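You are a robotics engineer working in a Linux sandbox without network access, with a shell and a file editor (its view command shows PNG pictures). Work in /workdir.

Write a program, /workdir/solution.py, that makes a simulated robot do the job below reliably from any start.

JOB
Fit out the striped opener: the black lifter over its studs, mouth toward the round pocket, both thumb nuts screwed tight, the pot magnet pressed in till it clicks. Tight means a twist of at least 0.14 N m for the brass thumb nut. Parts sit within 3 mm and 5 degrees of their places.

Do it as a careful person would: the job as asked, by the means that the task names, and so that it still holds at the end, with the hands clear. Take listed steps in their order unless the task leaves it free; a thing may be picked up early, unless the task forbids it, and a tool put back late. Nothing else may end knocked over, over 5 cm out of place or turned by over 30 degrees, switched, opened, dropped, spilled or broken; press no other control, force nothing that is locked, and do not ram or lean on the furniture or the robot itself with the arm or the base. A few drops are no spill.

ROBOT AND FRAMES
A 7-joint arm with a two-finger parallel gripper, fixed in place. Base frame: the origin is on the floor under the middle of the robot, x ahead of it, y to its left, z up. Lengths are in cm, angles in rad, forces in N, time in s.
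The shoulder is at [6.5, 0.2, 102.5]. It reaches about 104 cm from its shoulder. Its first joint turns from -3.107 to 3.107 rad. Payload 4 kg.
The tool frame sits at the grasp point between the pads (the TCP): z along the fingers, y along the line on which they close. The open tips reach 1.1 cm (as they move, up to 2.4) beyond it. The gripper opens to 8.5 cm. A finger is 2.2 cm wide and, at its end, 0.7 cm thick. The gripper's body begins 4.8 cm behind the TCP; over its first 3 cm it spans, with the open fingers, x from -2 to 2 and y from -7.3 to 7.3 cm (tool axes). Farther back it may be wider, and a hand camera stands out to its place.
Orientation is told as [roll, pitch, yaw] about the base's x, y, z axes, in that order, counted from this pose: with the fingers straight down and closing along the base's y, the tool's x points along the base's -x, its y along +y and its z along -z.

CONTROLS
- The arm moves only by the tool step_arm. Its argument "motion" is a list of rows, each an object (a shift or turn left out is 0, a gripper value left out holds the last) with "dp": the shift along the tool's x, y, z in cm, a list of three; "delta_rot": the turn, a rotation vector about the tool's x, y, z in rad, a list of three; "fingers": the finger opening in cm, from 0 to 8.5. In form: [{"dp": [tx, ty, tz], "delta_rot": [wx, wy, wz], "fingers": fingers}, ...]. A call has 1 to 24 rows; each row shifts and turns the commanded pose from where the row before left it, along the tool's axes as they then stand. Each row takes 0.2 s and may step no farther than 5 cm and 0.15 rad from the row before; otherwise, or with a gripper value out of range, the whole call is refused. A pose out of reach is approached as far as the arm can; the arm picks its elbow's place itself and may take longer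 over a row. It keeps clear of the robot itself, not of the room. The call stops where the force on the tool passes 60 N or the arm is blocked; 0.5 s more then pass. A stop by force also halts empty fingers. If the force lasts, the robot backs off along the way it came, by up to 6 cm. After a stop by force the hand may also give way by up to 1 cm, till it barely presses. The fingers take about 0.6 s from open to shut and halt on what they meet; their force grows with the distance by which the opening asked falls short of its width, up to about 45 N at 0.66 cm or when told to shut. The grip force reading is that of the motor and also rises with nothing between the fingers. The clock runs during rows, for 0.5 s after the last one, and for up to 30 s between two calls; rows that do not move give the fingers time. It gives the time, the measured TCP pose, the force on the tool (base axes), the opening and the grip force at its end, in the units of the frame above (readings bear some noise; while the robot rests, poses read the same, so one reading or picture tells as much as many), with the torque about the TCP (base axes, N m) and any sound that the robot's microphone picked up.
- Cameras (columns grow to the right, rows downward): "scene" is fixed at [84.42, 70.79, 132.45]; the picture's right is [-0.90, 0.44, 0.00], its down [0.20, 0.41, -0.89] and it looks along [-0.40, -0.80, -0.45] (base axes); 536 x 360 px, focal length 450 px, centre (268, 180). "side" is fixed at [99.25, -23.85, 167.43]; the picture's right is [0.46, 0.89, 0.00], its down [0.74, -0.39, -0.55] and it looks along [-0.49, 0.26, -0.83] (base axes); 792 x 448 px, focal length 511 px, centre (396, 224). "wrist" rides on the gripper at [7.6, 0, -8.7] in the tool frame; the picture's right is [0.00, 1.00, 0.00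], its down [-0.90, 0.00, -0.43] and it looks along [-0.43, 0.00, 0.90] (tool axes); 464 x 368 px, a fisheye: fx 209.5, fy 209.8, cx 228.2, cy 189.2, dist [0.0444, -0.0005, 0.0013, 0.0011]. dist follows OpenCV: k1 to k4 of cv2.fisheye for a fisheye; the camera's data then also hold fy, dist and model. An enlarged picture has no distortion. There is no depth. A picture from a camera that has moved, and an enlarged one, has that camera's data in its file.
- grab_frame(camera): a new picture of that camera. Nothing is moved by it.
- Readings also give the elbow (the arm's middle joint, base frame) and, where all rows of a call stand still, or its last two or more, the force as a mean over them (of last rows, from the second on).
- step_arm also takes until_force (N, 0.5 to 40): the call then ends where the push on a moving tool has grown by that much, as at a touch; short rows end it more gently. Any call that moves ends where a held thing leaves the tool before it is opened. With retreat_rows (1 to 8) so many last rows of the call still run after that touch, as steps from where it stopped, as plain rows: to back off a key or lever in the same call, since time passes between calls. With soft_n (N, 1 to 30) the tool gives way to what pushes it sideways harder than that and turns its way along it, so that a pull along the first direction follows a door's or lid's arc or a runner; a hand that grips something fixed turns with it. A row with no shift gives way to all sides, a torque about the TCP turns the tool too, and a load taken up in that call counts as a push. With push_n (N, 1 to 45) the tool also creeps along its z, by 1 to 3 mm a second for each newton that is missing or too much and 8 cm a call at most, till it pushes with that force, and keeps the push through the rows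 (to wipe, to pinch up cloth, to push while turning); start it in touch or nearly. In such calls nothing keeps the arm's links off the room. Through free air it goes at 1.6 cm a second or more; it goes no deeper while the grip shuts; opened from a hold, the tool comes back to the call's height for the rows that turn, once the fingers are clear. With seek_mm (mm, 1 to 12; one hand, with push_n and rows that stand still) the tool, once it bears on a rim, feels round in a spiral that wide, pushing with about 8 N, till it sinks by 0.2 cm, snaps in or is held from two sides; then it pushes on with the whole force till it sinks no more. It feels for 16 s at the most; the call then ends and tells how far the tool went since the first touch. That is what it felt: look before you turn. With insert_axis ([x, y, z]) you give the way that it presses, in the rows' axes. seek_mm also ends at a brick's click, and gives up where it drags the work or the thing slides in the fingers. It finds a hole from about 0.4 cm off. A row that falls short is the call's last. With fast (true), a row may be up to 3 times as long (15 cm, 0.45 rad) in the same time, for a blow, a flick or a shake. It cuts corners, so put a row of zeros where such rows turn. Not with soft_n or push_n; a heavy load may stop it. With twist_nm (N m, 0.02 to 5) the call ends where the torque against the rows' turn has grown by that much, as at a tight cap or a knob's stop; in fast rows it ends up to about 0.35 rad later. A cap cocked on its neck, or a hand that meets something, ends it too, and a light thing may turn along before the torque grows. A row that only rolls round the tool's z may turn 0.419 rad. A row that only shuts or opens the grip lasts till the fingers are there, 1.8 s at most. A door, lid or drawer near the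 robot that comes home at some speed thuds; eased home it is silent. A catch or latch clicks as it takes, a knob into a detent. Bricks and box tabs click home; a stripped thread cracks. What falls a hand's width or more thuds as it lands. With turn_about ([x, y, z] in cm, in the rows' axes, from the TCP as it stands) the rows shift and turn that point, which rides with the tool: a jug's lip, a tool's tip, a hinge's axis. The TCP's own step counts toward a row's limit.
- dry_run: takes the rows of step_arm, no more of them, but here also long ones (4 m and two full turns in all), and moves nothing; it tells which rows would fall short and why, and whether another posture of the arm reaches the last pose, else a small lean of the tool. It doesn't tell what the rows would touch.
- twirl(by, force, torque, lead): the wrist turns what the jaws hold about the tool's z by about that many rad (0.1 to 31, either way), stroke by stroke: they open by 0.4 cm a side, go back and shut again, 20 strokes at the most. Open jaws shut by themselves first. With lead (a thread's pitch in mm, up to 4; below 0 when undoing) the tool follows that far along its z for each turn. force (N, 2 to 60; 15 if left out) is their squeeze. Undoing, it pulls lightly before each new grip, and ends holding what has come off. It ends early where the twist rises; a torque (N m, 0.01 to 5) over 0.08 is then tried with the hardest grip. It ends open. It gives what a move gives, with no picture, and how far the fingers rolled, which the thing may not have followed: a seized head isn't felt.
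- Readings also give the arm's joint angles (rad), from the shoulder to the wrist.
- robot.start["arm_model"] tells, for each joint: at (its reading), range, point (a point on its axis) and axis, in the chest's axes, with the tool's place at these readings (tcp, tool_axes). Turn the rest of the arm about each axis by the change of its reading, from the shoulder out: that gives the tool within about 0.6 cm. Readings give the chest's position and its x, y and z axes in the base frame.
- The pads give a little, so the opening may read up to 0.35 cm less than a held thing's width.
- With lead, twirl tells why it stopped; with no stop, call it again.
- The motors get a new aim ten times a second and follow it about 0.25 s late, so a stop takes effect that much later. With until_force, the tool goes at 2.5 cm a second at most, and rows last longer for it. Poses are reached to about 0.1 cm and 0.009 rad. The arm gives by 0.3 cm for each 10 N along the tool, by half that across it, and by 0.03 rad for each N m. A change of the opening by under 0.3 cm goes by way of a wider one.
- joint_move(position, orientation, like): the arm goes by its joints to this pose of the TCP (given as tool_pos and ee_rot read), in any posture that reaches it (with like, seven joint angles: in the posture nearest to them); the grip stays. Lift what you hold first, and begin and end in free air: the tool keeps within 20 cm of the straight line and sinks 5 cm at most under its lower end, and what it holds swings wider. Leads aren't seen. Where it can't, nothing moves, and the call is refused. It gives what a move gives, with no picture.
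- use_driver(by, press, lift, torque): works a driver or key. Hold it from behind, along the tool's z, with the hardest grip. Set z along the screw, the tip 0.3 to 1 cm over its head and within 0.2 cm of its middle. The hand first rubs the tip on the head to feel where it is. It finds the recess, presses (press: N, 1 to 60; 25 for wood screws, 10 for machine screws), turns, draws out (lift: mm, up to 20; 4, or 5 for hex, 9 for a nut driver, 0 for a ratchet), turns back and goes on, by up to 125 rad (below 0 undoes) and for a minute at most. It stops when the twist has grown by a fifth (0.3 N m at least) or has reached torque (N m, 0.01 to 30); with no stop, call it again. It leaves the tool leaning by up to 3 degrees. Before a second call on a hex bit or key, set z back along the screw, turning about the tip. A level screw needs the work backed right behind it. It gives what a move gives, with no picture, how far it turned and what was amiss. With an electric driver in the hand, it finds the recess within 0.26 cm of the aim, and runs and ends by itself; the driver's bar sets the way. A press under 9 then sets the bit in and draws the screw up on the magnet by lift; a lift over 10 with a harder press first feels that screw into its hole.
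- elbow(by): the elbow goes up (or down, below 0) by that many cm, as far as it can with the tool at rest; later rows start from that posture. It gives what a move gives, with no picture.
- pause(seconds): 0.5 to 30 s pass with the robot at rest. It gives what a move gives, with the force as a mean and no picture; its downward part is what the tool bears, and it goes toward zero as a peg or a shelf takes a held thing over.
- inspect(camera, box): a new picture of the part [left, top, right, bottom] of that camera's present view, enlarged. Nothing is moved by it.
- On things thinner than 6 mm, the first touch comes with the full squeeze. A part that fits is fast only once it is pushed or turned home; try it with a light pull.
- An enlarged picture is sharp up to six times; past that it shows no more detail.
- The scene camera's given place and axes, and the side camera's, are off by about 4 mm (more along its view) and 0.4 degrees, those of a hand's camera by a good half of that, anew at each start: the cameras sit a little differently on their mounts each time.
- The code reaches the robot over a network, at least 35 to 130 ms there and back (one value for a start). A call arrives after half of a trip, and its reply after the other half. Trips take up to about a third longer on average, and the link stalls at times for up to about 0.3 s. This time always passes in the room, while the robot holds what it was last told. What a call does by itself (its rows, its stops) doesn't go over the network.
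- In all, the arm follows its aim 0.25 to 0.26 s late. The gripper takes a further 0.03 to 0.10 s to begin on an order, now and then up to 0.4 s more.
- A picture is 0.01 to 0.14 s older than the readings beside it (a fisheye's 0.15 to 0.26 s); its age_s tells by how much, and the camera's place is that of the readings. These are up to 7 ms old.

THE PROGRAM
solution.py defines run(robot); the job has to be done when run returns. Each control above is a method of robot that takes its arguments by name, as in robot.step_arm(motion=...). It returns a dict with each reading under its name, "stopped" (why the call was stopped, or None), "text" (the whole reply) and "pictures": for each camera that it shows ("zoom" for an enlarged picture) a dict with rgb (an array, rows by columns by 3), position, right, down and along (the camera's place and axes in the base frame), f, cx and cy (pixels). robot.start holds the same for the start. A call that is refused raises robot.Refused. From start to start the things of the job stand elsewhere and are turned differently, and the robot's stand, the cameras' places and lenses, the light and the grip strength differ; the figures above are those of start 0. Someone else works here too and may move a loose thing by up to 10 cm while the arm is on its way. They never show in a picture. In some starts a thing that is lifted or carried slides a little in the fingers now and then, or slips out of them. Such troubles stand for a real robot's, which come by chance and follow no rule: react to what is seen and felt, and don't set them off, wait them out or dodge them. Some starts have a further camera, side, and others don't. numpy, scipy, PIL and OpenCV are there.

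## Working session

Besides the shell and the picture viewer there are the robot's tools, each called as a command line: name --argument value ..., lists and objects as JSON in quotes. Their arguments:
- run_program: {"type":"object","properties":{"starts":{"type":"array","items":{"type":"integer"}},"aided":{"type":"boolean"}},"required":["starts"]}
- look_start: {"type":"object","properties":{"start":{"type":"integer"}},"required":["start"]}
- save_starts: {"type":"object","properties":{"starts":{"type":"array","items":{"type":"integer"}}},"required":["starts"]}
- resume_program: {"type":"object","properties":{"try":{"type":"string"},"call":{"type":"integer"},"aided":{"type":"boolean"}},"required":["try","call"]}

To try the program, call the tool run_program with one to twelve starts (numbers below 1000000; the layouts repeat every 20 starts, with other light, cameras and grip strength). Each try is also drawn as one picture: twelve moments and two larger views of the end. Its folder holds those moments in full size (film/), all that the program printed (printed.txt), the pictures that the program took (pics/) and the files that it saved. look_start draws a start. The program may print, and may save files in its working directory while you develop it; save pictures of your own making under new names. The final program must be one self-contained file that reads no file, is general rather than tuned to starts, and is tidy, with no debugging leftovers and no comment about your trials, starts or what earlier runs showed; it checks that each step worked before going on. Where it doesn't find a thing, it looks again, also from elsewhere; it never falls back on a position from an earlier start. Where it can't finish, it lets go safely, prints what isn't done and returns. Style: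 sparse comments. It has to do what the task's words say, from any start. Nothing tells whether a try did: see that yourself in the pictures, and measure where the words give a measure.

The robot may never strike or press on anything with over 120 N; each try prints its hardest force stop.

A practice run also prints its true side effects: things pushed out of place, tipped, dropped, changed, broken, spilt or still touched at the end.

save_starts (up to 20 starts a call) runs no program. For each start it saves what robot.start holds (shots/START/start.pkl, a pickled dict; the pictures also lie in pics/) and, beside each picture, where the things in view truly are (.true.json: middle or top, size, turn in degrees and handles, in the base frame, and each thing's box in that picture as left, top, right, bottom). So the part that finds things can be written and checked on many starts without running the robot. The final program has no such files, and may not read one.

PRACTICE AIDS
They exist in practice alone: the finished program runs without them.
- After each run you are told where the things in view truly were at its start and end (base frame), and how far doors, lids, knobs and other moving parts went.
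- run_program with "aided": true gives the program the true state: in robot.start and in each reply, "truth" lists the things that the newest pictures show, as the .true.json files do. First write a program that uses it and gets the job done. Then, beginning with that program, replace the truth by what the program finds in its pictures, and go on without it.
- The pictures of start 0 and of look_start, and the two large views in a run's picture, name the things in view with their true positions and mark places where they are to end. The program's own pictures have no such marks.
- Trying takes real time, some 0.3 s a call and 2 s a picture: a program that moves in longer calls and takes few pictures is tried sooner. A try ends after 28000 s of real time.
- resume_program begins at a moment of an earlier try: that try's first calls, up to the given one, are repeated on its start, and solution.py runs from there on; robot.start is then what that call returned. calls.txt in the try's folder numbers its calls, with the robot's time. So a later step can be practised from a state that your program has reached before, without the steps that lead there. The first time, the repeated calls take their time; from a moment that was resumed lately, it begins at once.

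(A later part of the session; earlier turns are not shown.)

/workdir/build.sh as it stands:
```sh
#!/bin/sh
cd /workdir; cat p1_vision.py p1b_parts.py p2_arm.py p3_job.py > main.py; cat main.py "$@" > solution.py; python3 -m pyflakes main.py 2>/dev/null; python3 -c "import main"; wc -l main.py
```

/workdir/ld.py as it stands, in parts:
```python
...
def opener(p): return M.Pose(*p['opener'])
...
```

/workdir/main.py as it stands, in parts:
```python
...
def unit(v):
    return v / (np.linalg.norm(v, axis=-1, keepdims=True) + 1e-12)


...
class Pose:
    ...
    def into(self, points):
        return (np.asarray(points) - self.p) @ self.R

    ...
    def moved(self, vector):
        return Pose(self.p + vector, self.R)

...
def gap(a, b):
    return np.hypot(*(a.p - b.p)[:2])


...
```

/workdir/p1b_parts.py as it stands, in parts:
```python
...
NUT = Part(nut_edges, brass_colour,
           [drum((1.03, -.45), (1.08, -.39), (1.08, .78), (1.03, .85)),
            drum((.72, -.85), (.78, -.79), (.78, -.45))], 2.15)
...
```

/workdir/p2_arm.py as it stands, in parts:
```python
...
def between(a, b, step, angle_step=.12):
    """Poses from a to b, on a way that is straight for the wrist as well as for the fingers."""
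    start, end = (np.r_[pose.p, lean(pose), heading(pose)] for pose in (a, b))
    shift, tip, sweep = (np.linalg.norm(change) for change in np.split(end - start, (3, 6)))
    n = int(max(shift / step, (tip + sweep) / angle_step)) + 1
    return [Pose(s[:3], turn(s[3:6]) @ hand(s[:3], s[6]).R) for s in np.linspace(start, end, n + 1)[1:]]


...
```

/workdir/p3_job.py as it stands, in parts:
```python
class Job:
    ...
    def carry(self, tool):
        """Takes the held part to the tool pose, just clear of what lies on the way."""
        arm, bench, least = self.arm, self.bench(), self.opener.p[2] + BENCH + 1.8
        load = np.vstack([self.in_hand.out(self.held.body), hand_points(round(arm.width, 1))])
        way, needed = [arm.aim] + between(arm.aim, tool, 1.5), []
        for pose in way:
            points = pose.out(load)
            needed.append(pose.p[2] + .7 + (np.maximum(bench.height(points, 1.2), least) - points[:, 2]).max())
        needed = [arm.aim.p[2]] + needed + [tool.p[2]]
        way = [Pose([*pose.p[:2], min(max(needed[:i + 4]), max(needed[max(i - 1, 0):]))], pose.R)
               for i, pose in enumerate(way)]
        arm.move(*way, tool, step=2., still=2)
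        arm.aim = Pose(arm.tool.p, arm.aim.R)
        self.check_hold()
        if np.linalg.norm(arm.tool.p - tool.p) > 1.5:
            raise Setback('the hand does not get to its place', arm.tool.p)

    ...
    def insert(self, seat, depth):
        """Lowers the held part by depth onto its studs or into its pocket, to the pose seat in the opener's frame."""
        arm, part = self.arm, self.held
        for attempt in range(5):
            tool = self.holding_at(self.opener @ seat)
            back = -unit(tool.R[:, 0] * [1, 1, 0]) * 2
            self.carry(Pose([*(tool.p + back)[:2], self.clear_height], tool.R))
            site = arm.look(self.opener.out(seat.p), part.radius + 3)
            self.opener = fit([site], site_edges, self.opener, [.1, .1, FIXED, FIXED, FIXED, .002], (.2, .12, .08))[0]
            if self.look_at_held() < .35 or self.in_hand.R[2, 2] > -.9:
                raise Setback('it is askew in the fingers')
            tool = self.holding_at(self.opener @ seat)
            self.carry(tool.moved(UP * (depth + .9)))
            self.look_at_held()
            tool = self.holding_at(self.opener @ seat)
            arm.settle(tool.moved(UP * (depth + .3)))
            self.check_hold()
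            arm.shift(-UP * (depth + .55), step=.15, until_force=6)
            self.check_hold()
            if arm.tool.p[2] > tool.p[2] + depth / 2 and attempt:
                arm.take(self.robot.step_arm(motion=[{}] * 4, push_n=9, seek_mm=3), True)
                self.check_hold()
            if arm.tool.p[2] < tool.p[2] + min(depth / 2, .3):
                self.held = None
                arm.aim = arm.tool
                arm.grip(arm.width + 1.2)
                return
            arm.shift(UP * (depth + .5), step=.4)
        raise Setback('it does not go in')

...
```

run_program --starts '[1000,1001,1002,1003,1004,1005,1006,1007,1008,1009,1010,1011]'

```text
start 1000: the program ran to its end; ended at 824 s after 327 calls; force stops 0; side effects: none; picture: runs/026_start1000/film.png
truly, at the start (base frame, cm): black lifter middle [66.6, -23.4, 84.1], turned -117.0 degrees; brass thumb nut middle [62.5, 16.1, 83.8], turned 11.0 degrees; brass thumb nut middle [62.4, 27.3, 83.8], turned 14.0 degrees; pot magnet middle [72.7, 16.7, 83.6], turned 153.0 degrees; striped opener middle [64.5, -1.5, 85.9], turned -90.0 degrees
truly, at the end (base frame, cm): black lifter middle [64.4, -6.0, 87.2], turned -90.0 degrees; brass thumb nut middle [69.4, -5.0, 87.3], turned -106.0 degrees; brass thumb nut middle [59.6, -5.0, 87.3], turned -36.0 degrees; pot magnet middle [64.4, -12.0, 85.9], turned 126.0 degrees; striped opener middle [64.5, -1.5, 85.8], turned -90.0 degrees; battery pack middle [92.5, -8.9, 93.5], turned -90.0 degrees; battery latch middle [92.5, -12.7, 92.1], turned to 0.0 degrees (shut 0.0, open 60.0); hand brush middle [88.2, -23.1, 86.9], turned -90.0 degrees; orbital sander middle [92.5, -4.3, 90.3], turned -90.0 degrees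; sander switch middle [91.8, 3.7, 94.3], slid to 0.0 (shut 0.0, open 1.4); sander pad middle [92.5, -0.5, 83.7], turned to -0.0 degrees (shut 0.0, open 360.0); home key middle [97.2, -22.9, 87.1], slid to -0.0 (shut 0.0, open 0.3); straight bit middle [85.8, 14.3, 83.4], turned -6.0 degrees; bit change key middle [97.2, -28.1, 87.1], slid to -0.0 (shut 0.0, open 0.3); jog forward key middle [101.0, -25.5, 87.1], slid to -0.0 (shut 0.0, open 0.3); jog down key middle [101.0, -28.9, 87.1], slid to -0.0 (shut 0.0, open 0.3)
truly, parts that move: sander switch slides from 0 (shut) to 14 (open) mm: 0 at the start, 0 to 0 on the way, 0 at the end; battery latch turns from 0 (shut) to 60 (open) degrees: 0 at the start, 0 to 0 on the way, 0 at the end; sander pad turns from 0 (shut) to 360 (open) degrees: -0 at the start, -0 to -0 on the way, -0 at the end; router switch turns from 0 (shut) to 30 (open) degrees: -0 at the start, -0 to -0 on the way, -0 at the end; home key slides from 0 (shut) to 3 (open) mm: -0 at the start, -0 to -0 on the way, -0 at the end; bit change key slides from 0 (shut) to 3 (open) mm: -0 at the start, -0 to -0 on the way, -0 at the end; jog forward key slides from 0 (shut) to 3 (open) mm: -0 at the start, -0 to -0 on the way, -0 at the end; bit height handwheel turns from 0 (shut) to 360 (open) degrees: -0 at the start, -0 to -0 on the way, -0 at the end
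Could not yet press the magnet in: it slipped out.
The opener is fitted out.

start 1001: the program ran to its end; ended at 732 s after 268 calls; force stops 0; side effects: none; picture: runs/026_start1001/film.png
truly, at the start (base frame, cm): black lifter middle [47.4, -23.1, 84.1], turned 174.0 degrees; brass thumb nut middle [48.9, 26.5, 83.8], turned 176.0 degrees; brass thumb nut middle [37.6, 12.9, 83.8], turned 139.0 degrees; pot magnet middle [53.8, 26.7, 83.6], turned -112.0 degrees
truly, at the end (base frame, cm): black lifter middle [49.4, -1.0, 87.2], turned -90.0 degrees; brass thumb nut middle [54.4, 0.0, 87.3], turned 117.0 degrees; brass thumb nut middle [44.6, 0.0, 87.3], turned 70.0 degrees; pot magnet middle [49.5, -7.0, 85.9], turned -151.0 degrees; striped opener middle [49.5, 3.5, 85.8], turned -90.0 degrees; battery pack middle [77.5, -3.9, 93.5], turned -90.0 degrees; hand brush middle [73.2, -18.0, 86.9], turned -90.0 degrees; orbital sander middle [77.5, 0.7, 90.3], turned -90.0 degrees; sander switch middle [76.8, 8.7, 94.3], slid to 0.0 (shut 0.0, open 1.4); sander pad middle [77.5, 4.5, 83.7], turned to -0.0 degrees (shut 0.0, open 360.0); straight bit middle [70.8, 19.3, 83.4], turned -6.0 degrees; router switch middle [82.0, 20.0, 88.7], turned to -0.0 degrees (shut 0.0, open 30.0)
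truly, parts that move: sander switch slides from 0 (shut) to 14 (open) mm: 0 at the start, 0 to 0 on the way, 0 at the end; sander pad turns from 0 (shut) to 360 (open) degrees: -0 at the start, -0 to -0 on the way, -0 at the end; router switch turns from 0 (shut) to 30 (open) degrees: -0 at the start, -0 to -0 on the way, -0 at the end; battery latch turns from 0 (shut) to 60 (open) degrees: 0 at the start, 0 to 0 on the way, 0 at the end; home key slides from 0 (shut) to 3 (open) mm: -0 at the start, -0 to -0 on the way, -0 at the end; bit height handwheel turns from 0 (shut) to 360 (open) degrees: -0 at the start, -0 to -0 on the way, -0 at the end; infeed featherboard knob turns from 0 (shut) to 180 (open) degrees: 0 at the start, 0 to 0 on the way, 0 at the end; infeed featherboard slides from 0 (shut) to 22 (open) mm: 0 at the start, 0 to 0 on the way, 0 at the end
The opener is fitted out.

start 1002: the program ran to its end; ended at 798 s after 310 calls; force stops 0; side effects: none; picture: runs/026_start1002/film.png
truly, at the start (base frame, cm): black lifter middle [45.9, -15.1, 84.1], turned -28.0 degrees; brass thumb nut middle [36.2, 33.1, 83.8], turned -95.0 degrees; brass thumb nut middle [40.6, 32.3, 83.8], turned 152.0 degrees; pot magnet middle [48.7, 33.7, 83.6], turned -159.0 degrees; striped opener middle [44.5, 13.5, 85.9], turned -90.0 degrees
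truly, at the end (base frame, cm): black lifter middle [44.4, 9.0, 87.2], turned -90.0 degrees; brass thumb nut middle [49.4, 9.9, 87.3], turned 179.0 degrees; brass thumb nut middle [39.6, 10.0, 87.3], turned 61.0 degrees; pot magnet middle [44.4, 3.0, 85.9], turned 172.0 degrees; striped opener middle [44.5, 13.5, 85.8], turned -90.0 degrees; battery pack middle [72.5, 6.1, 93.5], turned -90.0 degrees; battery latch middle [72.5, 2.3, 92.1], turned to 0.0 degrees (shut 0.0, open 60.0); hand brush middle [68.2, -8.0, 86.9], turned -90.0 degrees; orbital sander middle [72.5, 10.7, 90.3], turned -90.0 degrees; sander pad middle [72.5, 14.5, 83.7], turned to -0.0 degrees (shut 0.0, open 360.0); home key middle [77.2, -7.9, 87.1], slid to -0.0 (shut 0.0, open 0.3); straight bit middle [65.8, 29.3, 83.4], turned -6.0 degrees
truly, parts that move: battery latch turns from 0 (shut) to 60 (open) degrees: 0 at the start, 0 to 0 on the way, 0 at the end; sander pad turns from 0 (shut) to 360 (open) degrees: -0 at the start, -0 to -0 on the way, -0 at the end; home key slides from 0 (shut) to 3 (open) mm: -0 at the start, -0 to -0 on the way, -0 at the end; router switch turns from 0 (shut) to 30 (open) degrees: -0 at the start, -0 to -0 on the way, -0 at the end; sander switch slides from 0 (shut) to 14 (open) mm: 0 at the start, 0 to 0 on the way, 0 at the end; bit change key slides from 0 (shut) to 3 (open) mm: -0 at the start, -0 to -0 on the way, -0 at the end; bit height handwheel turns from 0 (shut) to 360 (open) degrees: -0 at the start, -0 to -0 on the way, -0 at the end; infeed featherboard slides from 0 (shut) to 22 (open) mm: 0 at the start, 0 to 0 on the way, 0 at the end
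Could not yet put the lifter over the studs: it has moved.
Could not yet press the magnet in: it slipped out.
The opener is fitted out.

start 1003: the program ran to its end; ended at 805 s after 308 calls; force stops 0; side effects: none; picture: runs/026_start1003/film.png
truly, at the start (base frame, cm): black lifter middle [55.7, -22.5, 84.1], turned -152.0 degrees; brass thumb nut middle [44.3, 2.2, 83.8], turned -71.0 degrees; brass thumb nut middle [65.3, 30.6, 83.8], turned 60.0 degrees; pot magnet middle [52.7, 21.8, 83.6], turned -147.0 degrees; striped opener middle [54.5, 3.5, 85.9], turned -90.0 degrees
truly, at the end (base frame, cm): black lifter middle [54.5, -1.0, 87.2], turned -90.0 degrees; brass thumb nut middle [49.6, 0.0, 87.3], turned -94.0 degrees; brass thumb nut middle [59.4, 0.0, 87.3], turned -11.0 degrees; pot magnet middle [54.5, -7.0, 85.9], turned 116.0 degrees; striped opener middle [54.5, 3.5, 85.8], turned -90.0 degrees; battery pack middle [82.5, -3.9, 93.5], turned -90.0 degrees; hand brush middle [78.2, -18.0, 86.9], turned -90.0 degrees; orbital sander middle [82.5, 0.7, 90.3], turned -90.0 degrees; sander switch middle [81.8, 8.7, 94.3], slid to 0.0 (shut 0.0, open 1.4); sander pad middle [82.5, 4.5, 83.7], turned to -0.0 degrees (shut 0.0, open 360.0); home key middle [87.2, -17.9, 87.1], slid to -0.0 (shut 0.0, open 0.3); straight bit middle [75.8, 19.3, 83.4], turned -6.0 degrees; bit change key middle [87.2, -23.1, 87.1], slid to -0.0 (shut 0.0, open 0.3); jog forward key middle [91.0, -20.5, 87.1], slid to -0.0 (shut 0.0, open 0.3); jog down key middle [91.0, -23.9, 87.1], slid to -0.0 (shut 0.0, open 0.3); jog left key middle [94.2, -17.1, 87.1], slid to -0.0 (shut 0.0, open 0.3)
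truly, parts that move: sander switch slides from 0 (shut) to 14 (open) mm: 0 at the start, 0 to 0 on the way, 0 at the end; battery latch turns from 0 (shut) to 60 (open) degrees: 0 at the start, 0 to 0 on the way, 0 at the end; sander pad turns from 0 (shut) to 360 (open) degrees: -0 at the start, -0 to -0 on the way, -0 at the end; router switch turns from 0 (shut) to 30 (open) degrees: -0 at the start, -0 to -0 on the way, -0 at the end; home key slides from 0 (shut) to 3 (open) mm: -0 at the start, -0 to -0 on the way, -0 at the end; bit change key slides from 0 (shut) to 3 (open) mm: -0 at the start, -0 to -0 on the way, -0 at the end; jog forward key slides from 0 (shut) to 3 (open) mm: -0 at the start, -0 to -0 on the way, -0 at the end; jog down key slides from 0 (shut) to 3 (open) mm: -0 at the start, -0 to -0 on the way, -0 at the end
Could not yet screw the first thumb nut tight: it has moved.
The opener is fitted out.

start 1004: the program ran to its end; ended at 858 s after 330 calls; force stops 0; side effects: none; picture: runs/026_start1004/film.png
truly, at the start (base frame, cm): black lifter middle [49.8, -14.0, 84.1], turned -46.0 degrees; brass thumb nut middle [46.0, 35.0, 83.8], turned 172.0 degrees; brass thumb nut middle [38.5, 22.5, 83.8], turned 126.0 degrees; pot magnet middle [40.4, 29.4, 83.6], turned 62.0 degrees
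truly, at the end (base frame, cm): black lifter middle [49.4, 4.0, 87.2], turned -90.0 degrees; brass thumb nut middle [54.4, 5.0, 87.3], turned 80.0 degrees; brass thumb nut middle [44.6, 5.0, 87.3], turned 109.0 degrees; pot magnet middle [49.4, -2.0, 85.9], turned 21.0 degrees; striped opener middle [49.5, 8.5, 85.8], turned -90.0 degrees; battery pack middle [77.5, 1.1, 93.5], turned -90.0 degrees; battery latch middle [77.5, -2.7, 92.1], turned to 0.0 degrees (shut 0.0, open 60.0); hand brush middle [73.2, -13.0, 86.9], turned -90.0 degrees; orbital sander middle [77.5, 5.7, 90.3], turned -90.0 degrees; sander switch middle [76.8, 13.7, 94.3], slid to 0.0 (shut 0.0, open 1.4); sander pad middle [77.5, 9.5, 83.7], turned to -0.0 degrees (shut 0.0, open 360.0); straight bit middle [70.8, 24.3, 83.4], turned -6.0 degrees; router switch middle [82.0, 25.0, 88.7], turned to -0.0 degrees (shut 0.0, open 30.0)
truly, parts that move: sander switch slides from 0 (shut) to 14 (open) mm: 0 at the start, 0 to 0 on the way, 0 at the end; battery latch turns from 0 (shut) to 60 (open) degrees: 0 at the start, 0 to 0 on the way, 0 at the end; sander pad turns from 0 (shut) to 360 (open) degrees: -0 at the start, -0 to -0 on the way, -0 at the end; router switch turns from 0 (shut) to 30 (open) degrees: -0 at the start, -0 to -0 on the way, -0 at the end; home key slides from 0 (shut) to 3 (open) mm: -0 at the start, -0 to -0 on the way, -0 at the end; bit height handwheel turns from 0 (shut) to 360 (open) degrees: -0 at the start, -0 to -0 on the way, -0 at the end
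Could not yet put the lifter over the studs: it slipped out.
Could not yet screw the first thumb nut tight: it has moved.
Could not yet press the magnet in: it slipped out.
The opener is fitted out.

start 1005: the program ran to its end; ended at 836 s after 342 calls; force stops 0; side effects: none; picture: runs/026_start1005/film.png
truly, at the start (base frame, cm): black lifter middle [49.7, -17.6, 84.1], turned 87.0 degrees; brass thumb nut middle [55.4, 34.8, 83.8], turned -74.0 degrees; brass thumb nut middle [39.4, 8.2, 83.8], turned -153.0 degrees; pot magnet middle [47.2, 22.1, 83.6], turned -96.0 degrees; striped opener middle [49.5, 3.5, 85.9], turned -90.0 degrees; hand brush middle [73.2, -18.0, 86.9], turned -90.0 degrees; battery latch middle [77.5, -7.7, 92.1], turned to 0.0 degrees (shut 0.0, open 60.0); battery pack middle [77.5, -3.9, 93.5], turned -90.0 degrees
truly, at the end (base frame, cm): black lifter middle [49.4, -1.0, 87.2], turned -90.0 degrees; brass thumb nut middle [54.4, -0.1, 87.3], turned -139.0 degrees; brass thumb nut middle [44.6, 0.0, 87.3], turned -174.0 degrees; pot magnet middle [49.4, -7.0, 85.9], turned 163.0 degrees; striped opener middle [49.5, 3.5, 85.8], turned -90.0 degrees; battery pack middle [77.5, -3.9, 93.5], turned -90.0 degrees; hand brush middle [73.2, -18.0, 86.9], turned -90.0 degrees; orbital sander middle [77.5, 0.7, 90.3], turned -90.0 degrees; sander switch middle [76.8, 8.7, 94.3], slid to 0.0 (shut 0.0, open 1.4); sander pad middle [77.5, 4.5, 83.7], turned to -0.0 degrees (shut 0.0, open 360.0); home key middle [82.2, -17.9, 87.1], slid to -0.0 (shut 0.0, open 0.3); straight bit middle [70.8, 19.3, 83.4], turned -6.0 degrees; bit change key middle [82.2, -23.1, 87.1], slid to -0.0 (shut 0.0,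 open 0.3); router switch middle [82.0, 20.0, 88.7], turned to -0.0 degrees (shut 0.0, open 30.0)
truly, parts that move: battery latch turns from 0 (shut) to 60 (open) degrees: 0 at the start, 0 to 0 on the way, 0 at the end; sander switch slides from 0 (shut) to 14 (open) mm: 0 at the start, 0 to 0 on the way, 0 at the end; sander pad turns from 0 (shut) to 360 (open) degrees: -0 at the start, -0 to -0 on the way, -0 at the end; router switch turns from 0 (shut) to 30 (open) degrees: -0 at the start, -0 to -0 on the way, -0 at the end; home key slides from 0 (shut) to 3 (open) mm: -0 at the start, -0 to -0 on the way, -0 at the end; bit change key slides from 0 (shut) to 3 (open) mm: -0 at the start, -0 to -0 on the way, -0 at the end; jog forward key slides from 0 (shut) to 3 (open) mm: -0 at the start, -0 to -0 on the way, -0 at the end; bit height handwheel turns from 0 (shut) to 360 (open) degrees: -0 at the start, -0 to -0 on the way, -0 at the end
Could not yet put the lifter over the studs: it slipped out.
Could not yet put the lifter over the studs: it has moved.
The opener is fitted out.

start 1006: the program ran to its end; ended at 801 s after 295 calls; force stops 0; side effects: none; picture: runs/026_start1006/film.png
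truly, at the start (base frame, cm): black lifter middle [58.6, -12.5, 84.1], turned 75.0 degrees; brass thumb nut middle [61.2, 42.8, 83.8], turned -134.0 degrees; brass thumb nut middle [49.2, 8.5, 83.8], turned -111.0 degrees; pot magnet middle [58.0, 32.4, 83.6], turned 86.0 degrees; striped opener middle [59.5, 8.5, 85.9], turned -90.0 degrees
truly, at the end (base frame, cm): black lifter middle [59.4, 4.0, 87.2], turned -90.0 degrees; brass thumb nut middle [64.4, 4.9, 87.3], turned 159.0 degrees; brass thumb nut middle [54.6, 5.0, 87.3], turned -130.0 degrees; pot magnet middle [59.4, -2.0, 85.9], turned 55.0 degrees; striped opener middle [59.5, 8.5, 85.8], turned -90.0 degrees; battery pack middle [87.5, 1.1, 93.5], turned -90.0 degrees; hand brush middle [83.2, -13.0, 86.9], turned -90.0 degrees; orbital sander middle [87.5, 5.7, 90.3], turned -90.0 degrees; sander switch middle [86.8, 13.7, 94.3], slid to 0.0 (shut 0.0, open 1.4); sander pad middle [87.5, 9.5, 83.7], turned to -0.0 degrees (shut 0.0, open 360.0); straight bit middle [80.8, 24.3, 83.4], turned -6.0 degrees; jog forward key middle [96.0, -15.5, 87.1], slid to -0.0 (shut 0.0, open 0.3); jog left key middle [99.2, -12.1, 87.1], slid to -0.0 (shut 0.0, open 0.3); router switch middle [92.0, 25.0, 88.7], turned to -0.0 degrees (shut 0.0, open 30.0); usb lead middle [102.9, 2.3, 95.9]; charger lead middle [103.4, 3.9, 97.2]
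truly, parts that move: sander switch slides from 0 (shut) to 14 (open) mm: 0 at the start, 0 to 0 on the way, 0 at the end; battery latch turns from 0 (shut) to 60 (open) degrees: 0 at the start, 0 to 0 on the way, 0 at the end; sander pad turns from 0 (shut) to 360 (open) degrees: -0 at the start, -0 to -0 on the way, -0 at the end; router switch turns from 0 (shut) to 30 (open) degrees: -0 at the start, -0 to -0 on the way, -0 at the end; home key slides from 0 (shut) to 3 (open) mm: -0 at the start, -0 to -0 on the way, -0 at the end; bit change key slides from 0 (shut) to 3 (open) mm: -0 at the start, -0 to -0 on the way, -0 at the end; jog forward key slides from 0 (shut) to 3 (open) mm: -0 at the start, -0 to -0 on the way, -0 at the end; bit height handwheel turns from 0 (shut) to 360 (open) degrees: -0 at the start, -0 to -0 on the way, -0 at the end
Could not yet screw the first thumb nut tight: it has moved.
The opener is fitted out.

start 1007: the program ran to its end; ended at 769 s after 300 calls; force stops 0; side effects: none; picture: runs/026_start1007/film.png
truly, at the start (base frame, cm): black lifter middle [58.5, -11.1, 84.1], turned 110.0 degrees; brass thumb nut middle [44.3, 13.5, 83.8], turned -43.0 degrees; brass thumb nut middle [45.5, 31.3, 83.8], turned -91.0 degrees; pot magnet middle [57.0, 38.6, 83.6], turned 21.0 degrees; striped opener middle [54.5, 13.5, 85.9], turned -90.0 degrees
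truly, at the end (base frame, cm): black lifter middle [54.4, 9.0, 87.2], turned -90.0 degrees; brass thumb nut middle [59.4, 9.9, 87.3], turned -56.0 degrees; brass thumb nut middle [49.6, 10.0, 87.3], turned 157.0 degrees; pot magnet middle [54.4, 2.9, 85.9], turned -33.0 degrees; striped opener middle [54.5, 13.4, 85.8], turned -90.0 degrees; battery pack middle [82.5, 6.1, 93.5], turned -90.0 degrees; battery latch middle [82.5, 2.3, 92.1], turned to 0.0 degrees (shut 0.0, open 60.0); hand brush middle [78.2, -8.0, 86.9], turned -90.0 degrees; orbital sander middle [82.5, 10.7, 90.3], turned -90.0 degrees; sander switch middle [81.8, 18.7, 94.3], slid to 0.0 (shut 0.0, open 1.4); sander pad middle [82.5, 14.5, 83.7], turned to -0.0 degrees (shut 0.0, open 360.0); home key middle [87.2, -7.9, 87.1], slid to -0.0 (shut 0.0, open 0.3); straight bit middle [75.8, 29.3, 83.4], turned -6.0 degrees; bit change key middle [87.2, -13.1, 87.1], slid to -0.0 (shut 0.0, open 0.3); jog forward key middle [91.0, -10.5, 87.1], slid to -0.0 (shut 0.0, open 0.3); jog down key middle [91.0, -13.9, 87.1], slid to -0.0 (shut 0.0, open 0.3)
truly, parts that move: sander switch slides from 0 (shut) to 14 (open) mm: 0 at the start, 0 to 0 on the way, 0 at the end; battery latch turns from 0 (shut) to 60 (open) degrees: 0 at the start, 0 to 0 on the way, 0 at the end; sander pad turns from 0 (shut) to 360 (open) degrees: -0 at the start, -0 to -0 on the way, -0 at the end; router switch turns from 0 (shut) to 30 (open) degrees: -0 at the start, -0 to -0 on the way, -0 at the end; home key slides from 0 (shut) to 3 (open) mm: -0 at the start, -0 to -0 on the way, -0 at the end; bit change key slides from 0 (shut) to 3 (open) mm: -0 at the start, -0 to -0 on the way, -0 at the end; jog forward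 key slides from 0 (shut) to 3 (open) mm: -0 at the start, -0 to -0 on the way, -0 at the end; bit height handwheel turns from 0 (shut) to 360 (open) degrees: -0 at the start, -0 to -0 on the way, -0 at the end
Could not yet press the magnet in: it has moved.
The opener is fitted out.

start 1008: the program ran to its end; ended at 910 s after 364 calls; force stops 0; side effects: none; picture: runs/026_start1008/film.png
truly, at the start (base frame, cm): black lifter middle [51.5, -19.7, 84.1], turned 165.0 degrees; brass thumb nut middle [46.1, 34.7, 83.8], turned -125.0 degrees; brass thumb nut middle [45.2, 25.1, 83.8], turned 137.0 degrees; pot magnet middle [51.4, 29.8, 83.6], turned 70.0 degrees; striped opener middle [49.5, 3.5, 85.9], turned -90.0 degrees
truly, at the end (base frame, cm): black lifter middle [49.4, -1.0, 87.2], turned -90.0 degrees; brass thumb nut middle [44.6, 0.0, 87.3], turned 130.0 degrees; brass thumb nut middle [54.4, -0.1, 87.3], turned 80.0 degrees; pot magnet middle [49.4, -7.0, 85.9], turned 19.0 degrees; striped opener middle [49.5, 3.5, 85.8], turned -90.0 degrees; battery pack middle [77.5, -3.9, 93.5], turned -90.0 degrees; hand brush middle [73.2, -18.0, 86.9], turned -90.0 degrees; orbital sander middle [77.5, 0.7, 90.3], turned -90.0 degrees; sander switch middle [76.8, 8.7, 94.3], slid to 0.0 (shut 0.0, open 1.4); sander pad middle [77.5, 4.5, 83.7], turned to -0.0 degrees (shut 0.0, open 360.0); straight bit middle [70.8, 19.3, 83.4], turned -6.0 degrees; bit change key middle [82.2, -23.1, 87.1], slid to -0.0 (shut 0.0, open 0.3); jog forward key middle [86.0, -20.5, 87.1], slid to -0.0 (shut 0.0, open 0.3); jog down key middle [86.0, -23.9, 87.1], slid to -0.0 (shut 0.0, open 0.3); jog left key middle [89.2, -17.1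, 87.1], slid to -0.0 (shut 0.0, open 0.3); router switch middle [82.0, 20.0, 88.7], turned to -0.0 degrees (shut 0.0, open 30.0)
truly, parts that move: sander switch slides from 0 (shut) to 14 (open) mm: 0 at the start, 0 to 0 on the way, 0 at the end; battery latch turns from 0 (shut) to 60 (open) degrees: 0 at the start, 0 to 0 on the way, 0 at the end; sander pad turns from 0 (shut) to 360 (open) degrees: -0 at the start, -0 to -0 on the way, -0 at the end; router switch turns from 0 (shut) to 30 (open) degrees: -0 at the start, -0 to -0 on the way, -0 at the end; home key slides from 0 (shut) to 3 (open) mm: -0 at the start, -0 to -0 on the way, -0 at the end; bit change key slides from 0 (shut) to 3 (open) mm: -0 at the start, -0 to -0 on the way, -0 at the end; jog forward key slides from 0 (shut) to 3 (open) mm: -0 at the start, -0 to -0 on the way, -0 at the end; bit height handwheel turns from 0 (shut) to 360 (open) degrees: -0 at the start, -0 to -0 on the way, -0 at the end
Could not yet put the lifter over the studs: it slipped out.
Could not yet screw the first thumb nut tight: it slipped out.
Could not yet press the magnet in: it slipped out.
Could not yet press the magnet in: it slipped out.
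The opener is fitted out.

start 1009: the program ran to its end; ended at 772 s after 272 calls; force stops 0; side effects: none; picture: runs/026_start1009/film.png
truly, at the start (base frame, cm): black lifter middle [63.9, -16.9, 84.1], turned -84.0 degrees; brass thumb nut middle [47.7, 38.4, 83.8], turned -161.0 degrees; brass thumb nut middle [52.4, -9.7, 83.8], turned -17.0 degrees; pot magnet middle [43.6, 18.1, 83.6], turned -79.0 degrees; striped opener middle [54.5, 8.5, 85.9], turned -90.0 degrees
truly, at the end (base frame, cm): black lifter middle [54.4, 4.0, 87.2], turned -90.0 degrees; brass thumb nut middle [59.4, 4.9, 87.3], turned 138.0 degrees; brass thumb nut middle [49.6, 5.0, 87.3], turned 52.0 degrees; pot magnet middle [54.4, -2.0, 85.9], turned -81.0 degrees; striped opener middle [54.5, 8.5, 85.8], turned -90.0 degrees; battery pack middle [82.5, 1.1, 93.5], turned -90.0 degrees; battery latch middle [82.5, -2.7, 92.1], turned to 0.0 degrees (shut 0.0, open 60.0); hand brush middle [78.2, -13.0, 86.9], turned -90.0 degrees; orbital sander middle [82.5, 5.7, 90.3], turned -90.0 degrees; sander switch middle [81.8, 13.7, 94.3], slid to 0.0 (shut 0.0, open 1.4); sander pad middle [82.5, 9.5, 83.7], turned to -0.0 degrees (shut 0.0, open 360.0); home key middle [87.2, -12.9, 87.1], slid to -0.0 (shut 0.0, open 0.3); straight bit middle [75.8, 24.3, 83.4], turned -6.0 degrees; bit change key middle [87.2, -18.1, 87.1], slid to -0.0 (shut 0.0, open 0.3); jog forward key middle [91.0, -15.5, 87.1], slid to -0.0 (shut 0.0, open 0.3); jog down key middle [91.0, -18.9, 87.1], slid to -0.0 (shut 0.0, open 0.3)
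truly, parts that move: sander switch slides from 0 (shut) to 14 (open) mm: 0 at the start, 0 to 0 on the way, 0 at the end; battery latch turns from 0 (shut) to 60 (open) degrees: 0 at the start, 0 to 0 on the way, 0 at the end; sander pad turns from 0 (shut) to 360 (open) degrees: -0 at the start, -0 to -0 on the way, -0 at the end; router switch turns from 0 (shut) to 30 (open) degrees: -0 at the start, -0 to -0 on the way, -0 at the end; home key slides from 0 (shut) to 3 (open) mm: -0 at the start, -0 to -0 on the way, -0 at the end; bit change key slides from 0 (shut) to 3 (open) mm: -0 at the start, -0 to -0 on the way, -0 at the end; jog forward key slides from 0 (shut) to 3 (open) mm: -0 at the start, -0 to -0 on the way, -0 at the end; bit height handwheel turns from 0 (shut) to 360 (open) degrees: -0 at the start, -0 to -0 on the way, -0 at the end
The opener is fitted out.

start 1010: the program ran to its end; ended at 631 s after 263 calls; force stops 0; side effects: none; picture: runs/026_start1010/film.png
truly, at the start (base frame, cm): black lifter middle [57.2, -14.5, 84.1], turned 118.0 degrees; brass thumb nut middle [37.8, 9.9, 83.8], turned -152.0 degrees; brass thumb nut middle [57.2, 37.1, 83.8], turned 99.0 degrees; pot magnet middle [48.3, 26.4, 83.6], turned 120.0 degrees; striped opener middle [49.5, 8.5, 85.9], turned -90.0 degrees; sander switch middle [76.8, 13.7, 94.3], slid to 0.0 (shut 0.0, open 1.4); straight bit middle [70.8, 24.3, 83.4], turned -6.0 degrees; battery pack middle [77.5, 1.1, 93.5], turned -90.0 degrees; orbital sander middle [77.5, 5.7, 90.3], turned -90.0 degrees; sander pad middle [77.5, 9.5, 83.7], turned to -0.0 degrees (shut 0.0, open 360.0); router switch middle [82.0, 25.0, 88.7], turned to -0.0 degrees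 (shut 0.0, open 30.0); charger plug middle [92.3, 3.3, 112.8], turned -50.0 degrees; usb plug middle [93.3, 1.9, 115.1], turned -50.0 degrees
truly, at the end (base frame, cm): black lifter middle [49.4, 4.0, 87.2], turned -90.0 degrees; brass thumb nut middle [104.2, 19.1, 0.8], turned 72.0 degrees; brass thumb nut middle [54.4, 4.9, 87.3], turned 50.0 degrees; pot magnet middle [48.3, 26.4, 83.6], turned 120.0 degrees; striped opener middle [49.5, 8.5, 85.8], turned -90.0 degrees; battery pack middle [77.5, 1.1, 93.5], turned -90.0 degrees; sander switch middle [76.8, 13.7, 94.3], slid to 0.0 (shut 0.0, open 1.4); orbital sander middle [77.5, 5.7, 90.3], turned -90.0 degrees; straight bit middle [70.8, 24.3, 83.4], turned -6.0 degrees; sander pad middle [77.5, 9.5, 83.7], turned to -0.0 degrees (shut 0.0, open 360.0); hand brush middle [73.2, -13.0, 86.9], turned -90.0 degrees; home key middle [82.2, -12.9, 87.1], slid to -0.0 (shut 0.0, open 0.3); router switch middle [82.0, 25.0, 88.7], turned to -0.0 degrees (shut 0.0, open 30.0); bit change key middle [82.2, -18.1, 87.1], slid to -0.0 (shut 0.0, open 0.3); usb lead middle [92.9, 2.3, 95.9]; charger lead middle [93.4, 3.9, 97.2]
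truly, parts that move: sander switch slides from 0 (shut) to 14 (open) mm: 0 at the start, 0 to 0 on the way, 0 at the end; sander pad turns from 0 (shut) to 360 (open) degrees: -0 at the start, -0 to -0 on the way, -0 at the end; router switch turns from 0 (shut) to 30 (open) degrees: -0 at the start, -0 to -0 on the way, -0 at the end; battery latch turns from 0 (shut) to 60 (open) degrees: 0 at the start, 0 to 0 on the way, 0 at the end; home key slides from 0 (shut) to 3 (open) mm: -0 at the start, -0 to -0 on the way, -0 at the end; bit change key slides from 0 (shut) to 3 (open) mm: -0 at the start, -0 to -0 on the way, -0 at the end; jog down key slides from 0 (shut) to 3 (open) mm: -0 at the start, -0 to -0 on the way, -0 at the end; bit height handwheel turns from 0 (shut) to 360 (open) degrees: -0 at the start, -0 to -0 on the way, -0 at the end
Could not yet screw the second thumb nut tight: it slipped out.
Could not yet screw the second thumb nut tight: it was not found.
Could not yet screw the second thumb nut tight: it was not found.
Could not yet screw the second thumb nut tight: it was not found.
Not done: screw the second thumb nut tight; press the magnet in.

start 1011: the program ran to its end; ended at 783 s after 291 calls; force stops 0; side effects: none; picture: runs/026_start1011/film.png
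truly, at the start (base frame, cm): black lifter middle [57.1, -14.6, 84.1], turned -54.0 degrees; brass thumb nut middle [56.9, 39.1, 83.8], turned 176.0 degrees; brass thumb nut middle [65.3, 30.6, 83.8], turned -151.0 degrees; pot magnet middle [47.7, 13.3, 83.6], turned -36.0 degrees; striped opener middle [59.5, 8.5, 85.9], turned -90.0 degrees; sander switch middle [86.8, 13.7, 94.3], slid to 0.0 (shut 0.0, open 1.4); straight bit middle [80.8, 24.3, 83.4], turned -6.0 degrees
truly, at the end (base frame, cm): black lifter middle [59.4, 4.0, 87.2], turned -90.0 degrees; brass thumb nut middle [64.4, 5.0, 87.3], turned 122.0 degrees; brass thumb nut middle [54.6, 5.0, 87.3], turned 158.0 degrees; pot magnet middle [59.4, -2.0, 85.9], turned -58.0 degrees; striped opener middle [59.5, 8.5, 85.8], turned -90.0 degrees; battery pack middle [87.5, 1.1, 93.5], turned -90.0 degrees; battery latch middle [87.5, -2.7, 92.1], turned to 0.0 degrees (shut 0.0, open 60.0); hand brush middle [83.2, -13.0, 86.9], turned -90.0 degrees; orbital sander middle [87.5, 5.7, 90.3], turned -90.0 degrees; sander switch middle [86.8, 13.7, 94.3], slid to 0.0 (shut 0.0, open 1.4); sander pad middle [87.5, 9.5, 83.7], turned to -0.0 degrees (shut 0.0, open 360.0); straight bit middle [80.8, 24.3, 83.4], turned -6.0 degrees; router switch middle [92.0, 25.0, 88.7], turned to -0.0 degrees (shut 0.0, open 30.0); usb lead middle [102.9, 2.3, 95.9]; charger lead middle [103.4, 3.9, 97.2]
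truly, parts that move: sander switch slides from 0 (shut) to 14 (open) mm: 0 at the start, 0 to 0 on the way, 0 at the end; battery latch turns from 0 (shut) to 60 (open) degrees: 0 at the start, 0 to 0 on the way, 0 at the end; sander pad turns from 0 (shut) to 360 (open) degrees: -0 at the start, -0 to -0 on the way, -0 at the end; router switch turns from 0 (shut) to 30 (open) degrees: -0 at the start, -0 to -0 on the way, -0 at the end; bit height handwheel turns from 0 (shut) to 360 (open) degrees: -0 at the start, -0 to -0 on the way, -0 at the end; infeed featherboard knob turns from 0 (shut) to 180 (open) degrees: 0 at the start, 0 to 0 on the way, 0 at the end; infeed featherboard slides from 0 (shut) to 22 (open) mm: 0 at the start, 0 to 0 on the way, 0 at the end; guide bearing turns from 0 (shut) to 360 (open) degrees: 0 at the start, 0 to 0 on the way, 0 at the end
Could not yet screw the second thumb nut tight: it has moved.
The opener is fitted out.
```

```bash
cd /workdir; ls runs/026_start1010 runs/026_start1010/film; ls runs/026_start1010/pics | wc -l; head -5 runs/026_start1010/calls.txt | cut -c1-200; grep -n -i "left\|thud" runs/026_start1010/calls.txt | head; sed -n '150,200p' runs/026_start1010/calls.txt | cut -c1-160
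```

```text
runs/026_start1010:
calls.txt
film
film.png
pics
printed.txt
solution.py

runs/026_start1010/film:
00_0s.png
01_39s.png
02_69s.png
03_92s.png
04_108s.png
05_139s.png
06_166s.png
07_244s.png
08_378s.png
09_448s.png
10_561s.png
11_631s.png
166
1 8.9 s joint_move
2 10.1 s step_arm
3 10.1 s inspect
4 32.2 s step_arm
5 32.3 s inspect
150 411.9 s step_arm
151 413.5 s step_arm
152 413.6 s inspect
153 417.4 s step_arm
154 417.4 s inspect
155 420.1 s step_arm
156 420.1 s inspect
157 425.5 s step_arm
158 425.6 s inspect
159 431.8 s step_arm
160 431.8 s inspect
161 437.7 s step_arm
162 437.9 s inspect
163 439.6 s inspect
164 441.6 s step_arm
165 441.7 s inspect
166 447.6 s step_arm
167 447.7 s inspect
168 448.8 s step_arm
169 450.3 s step_arm
170 451.2 s step_arm
171 452.0 s step_arm
172 453.0 s step_arm
173 453.1 s inspect
174 455.7 s step_arm
175 457.1 s step_arm
176 458.4 s step_arm
177 460.3 s joint_move
178 461.7 s step_arm
179 461.8 s inspect
180 465.6 s step_arm
181 465.7 s inspect
182 470.0 s step_arm
183 470.0 s inspect
184 475.4 s step_arm
185 475.5 s inspect
186 480.5 s step_arm
187 480.5 s inspect
188 484.0 s step_arm
189 484.1 s inspect
190 489.1 s step_arm
191 489.2 s inspect
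192 493.5 s step_arm
193 493.6 s inspect
194 498.1 s step_arm
195 498.1 s inspect
196 502.0 s step_arm
197 502.0 s inspect
198 505.2 s step_arm
199 505.3 s inspect
200 509.8 s step_arm
```

View /workdir/runs/026_start1010/film.png

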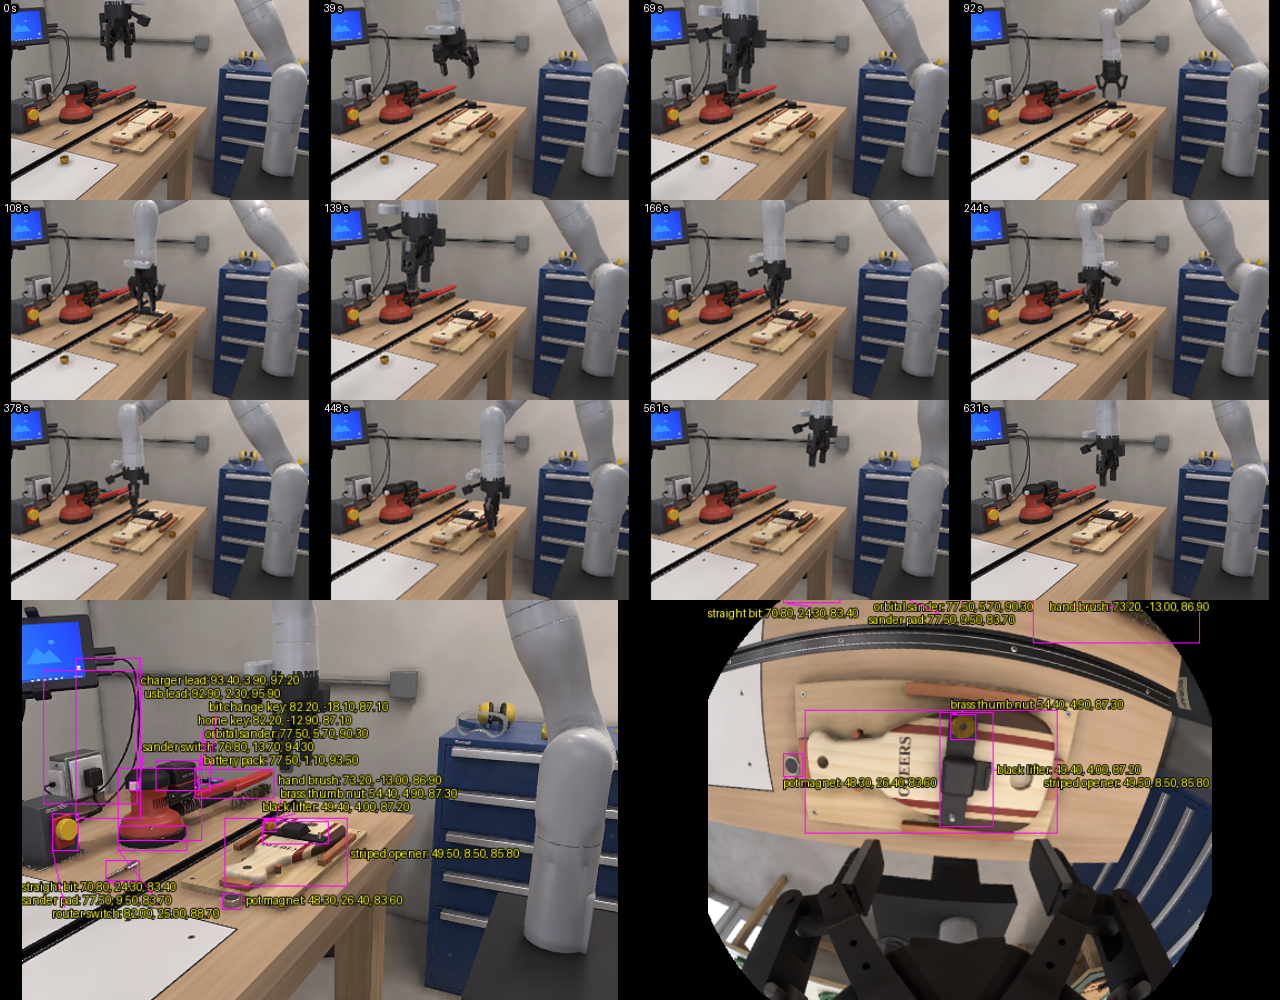

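```bash
cd /workdir; python3 - <<'E'
def sub(f,*pairs):
    s=open(f).read()
    for a,b in pairs:
        assert s.count(a)==1,(f,a,s.count(a))
        s=s.replace(a,b)
    open(f,'w').write(s)
sub('p3_job.py',
('''        """Takes the held part to the tool pose, just clear of what lies on the way."""
''','''        """Takes the held part to the tool pose, just clear of what lies on the way and not along the bench's edge."""
'''),
('''        way, needed = [arm.aim] + between(arm.aim, tool, 1.5), []
''','''        start, end = self.opener.into([arm.aim.p, tool.p])
        inward = arm.aim.moved(self.opener.R[:, 1] * max(min(end[1] + .3 * abs(end[0] - start[0]), 0) - start[1], 0))
        way, needed = between(arm.aim, inward, 1.5) + between(inward, tool, 1.5), []
        way = [arm.aim] + way[gap(arm.aim, inward) == 0:]
'''.replace("""        way, needed = between(arm.aim, inward, 1.5) + between(inward, tool, 1.5), []
        way = [arm.aim] + way[gap(arm.aim, inward) == 0:]
""","""        stops = [arm.aim, inward, tool] if gap(arm.aim, inward) > 2.5 else [arm.aim, tool]
        way, needed = [arm.aim] + [pose for a, b in zip(stops, stops[1:]) for pose in between(a, b, 1.5)], []
""")),
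("back = -unit(tool.R[:, 0] * [1, 1, 0]) * 2\n","back = -unit(tool.R[:, 0] * [1, 1, 0]) * (.8 if part is NUT else 2)\n"))
E
./build.sh dev.py; sed -n '/def carry/,/def look_at_held/p' p3_job.py
```

```text
1205 main.py
    def carry(self, tool):
        """Takes the held part to the tool pose, just clear of what lies on the way and not along the bench's edge."""
        arm, bench, least = self.arm, self.bench(), self.opener.p[2] + BENCH + 1.8
        load = np.vstack([self.in_hand.out(self.held.body), hand_points(round(arm.width, 1))])
        start, end = self.opener.into([arm.aim.p, tool.p])
        inward = arm.aim.moved(self.opener.R[:, 1] * max(min(end[1] + .3 * abs(end[0] - start[0]), 0) - start[1], 0))
        stops = [arm.aim, inward, tool] if gap(arm.aim, inward) > 2.5 else [arm.aim, tool]
        way, needed = [arm.aim] + [pose for a, b in zip(stops, stops[1:]) for pose in between(a, b, 1.5)], []
        for pose in way:
            points = pose.out(load)
            needed.append(pose.p[2] + .7 + (np.maximum(bench.height(points, 1.2), least) - points[:, 2]).max())
        needed = [arm.aim.p[2]] + needed + [tool.p[2]]
        way = [Pose([*pose.p[:2], min(max(needed[:i + 4]), max(needed[max(i - 1, 0):]))], pose.R)
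               for i, pose in enumerate(way)]
        arm.move(*way, tool, step=2., still=2)
        arm.aim = Pose(arm.tool.p, arm.aim.R)
        self.check_hold()
        if np.linalg.norm(arm.tool.p - tool.p) > 1.5:
            raise Setback('the hand does not get to its place', arm.tool.p)

    def look_at_held(self):
```

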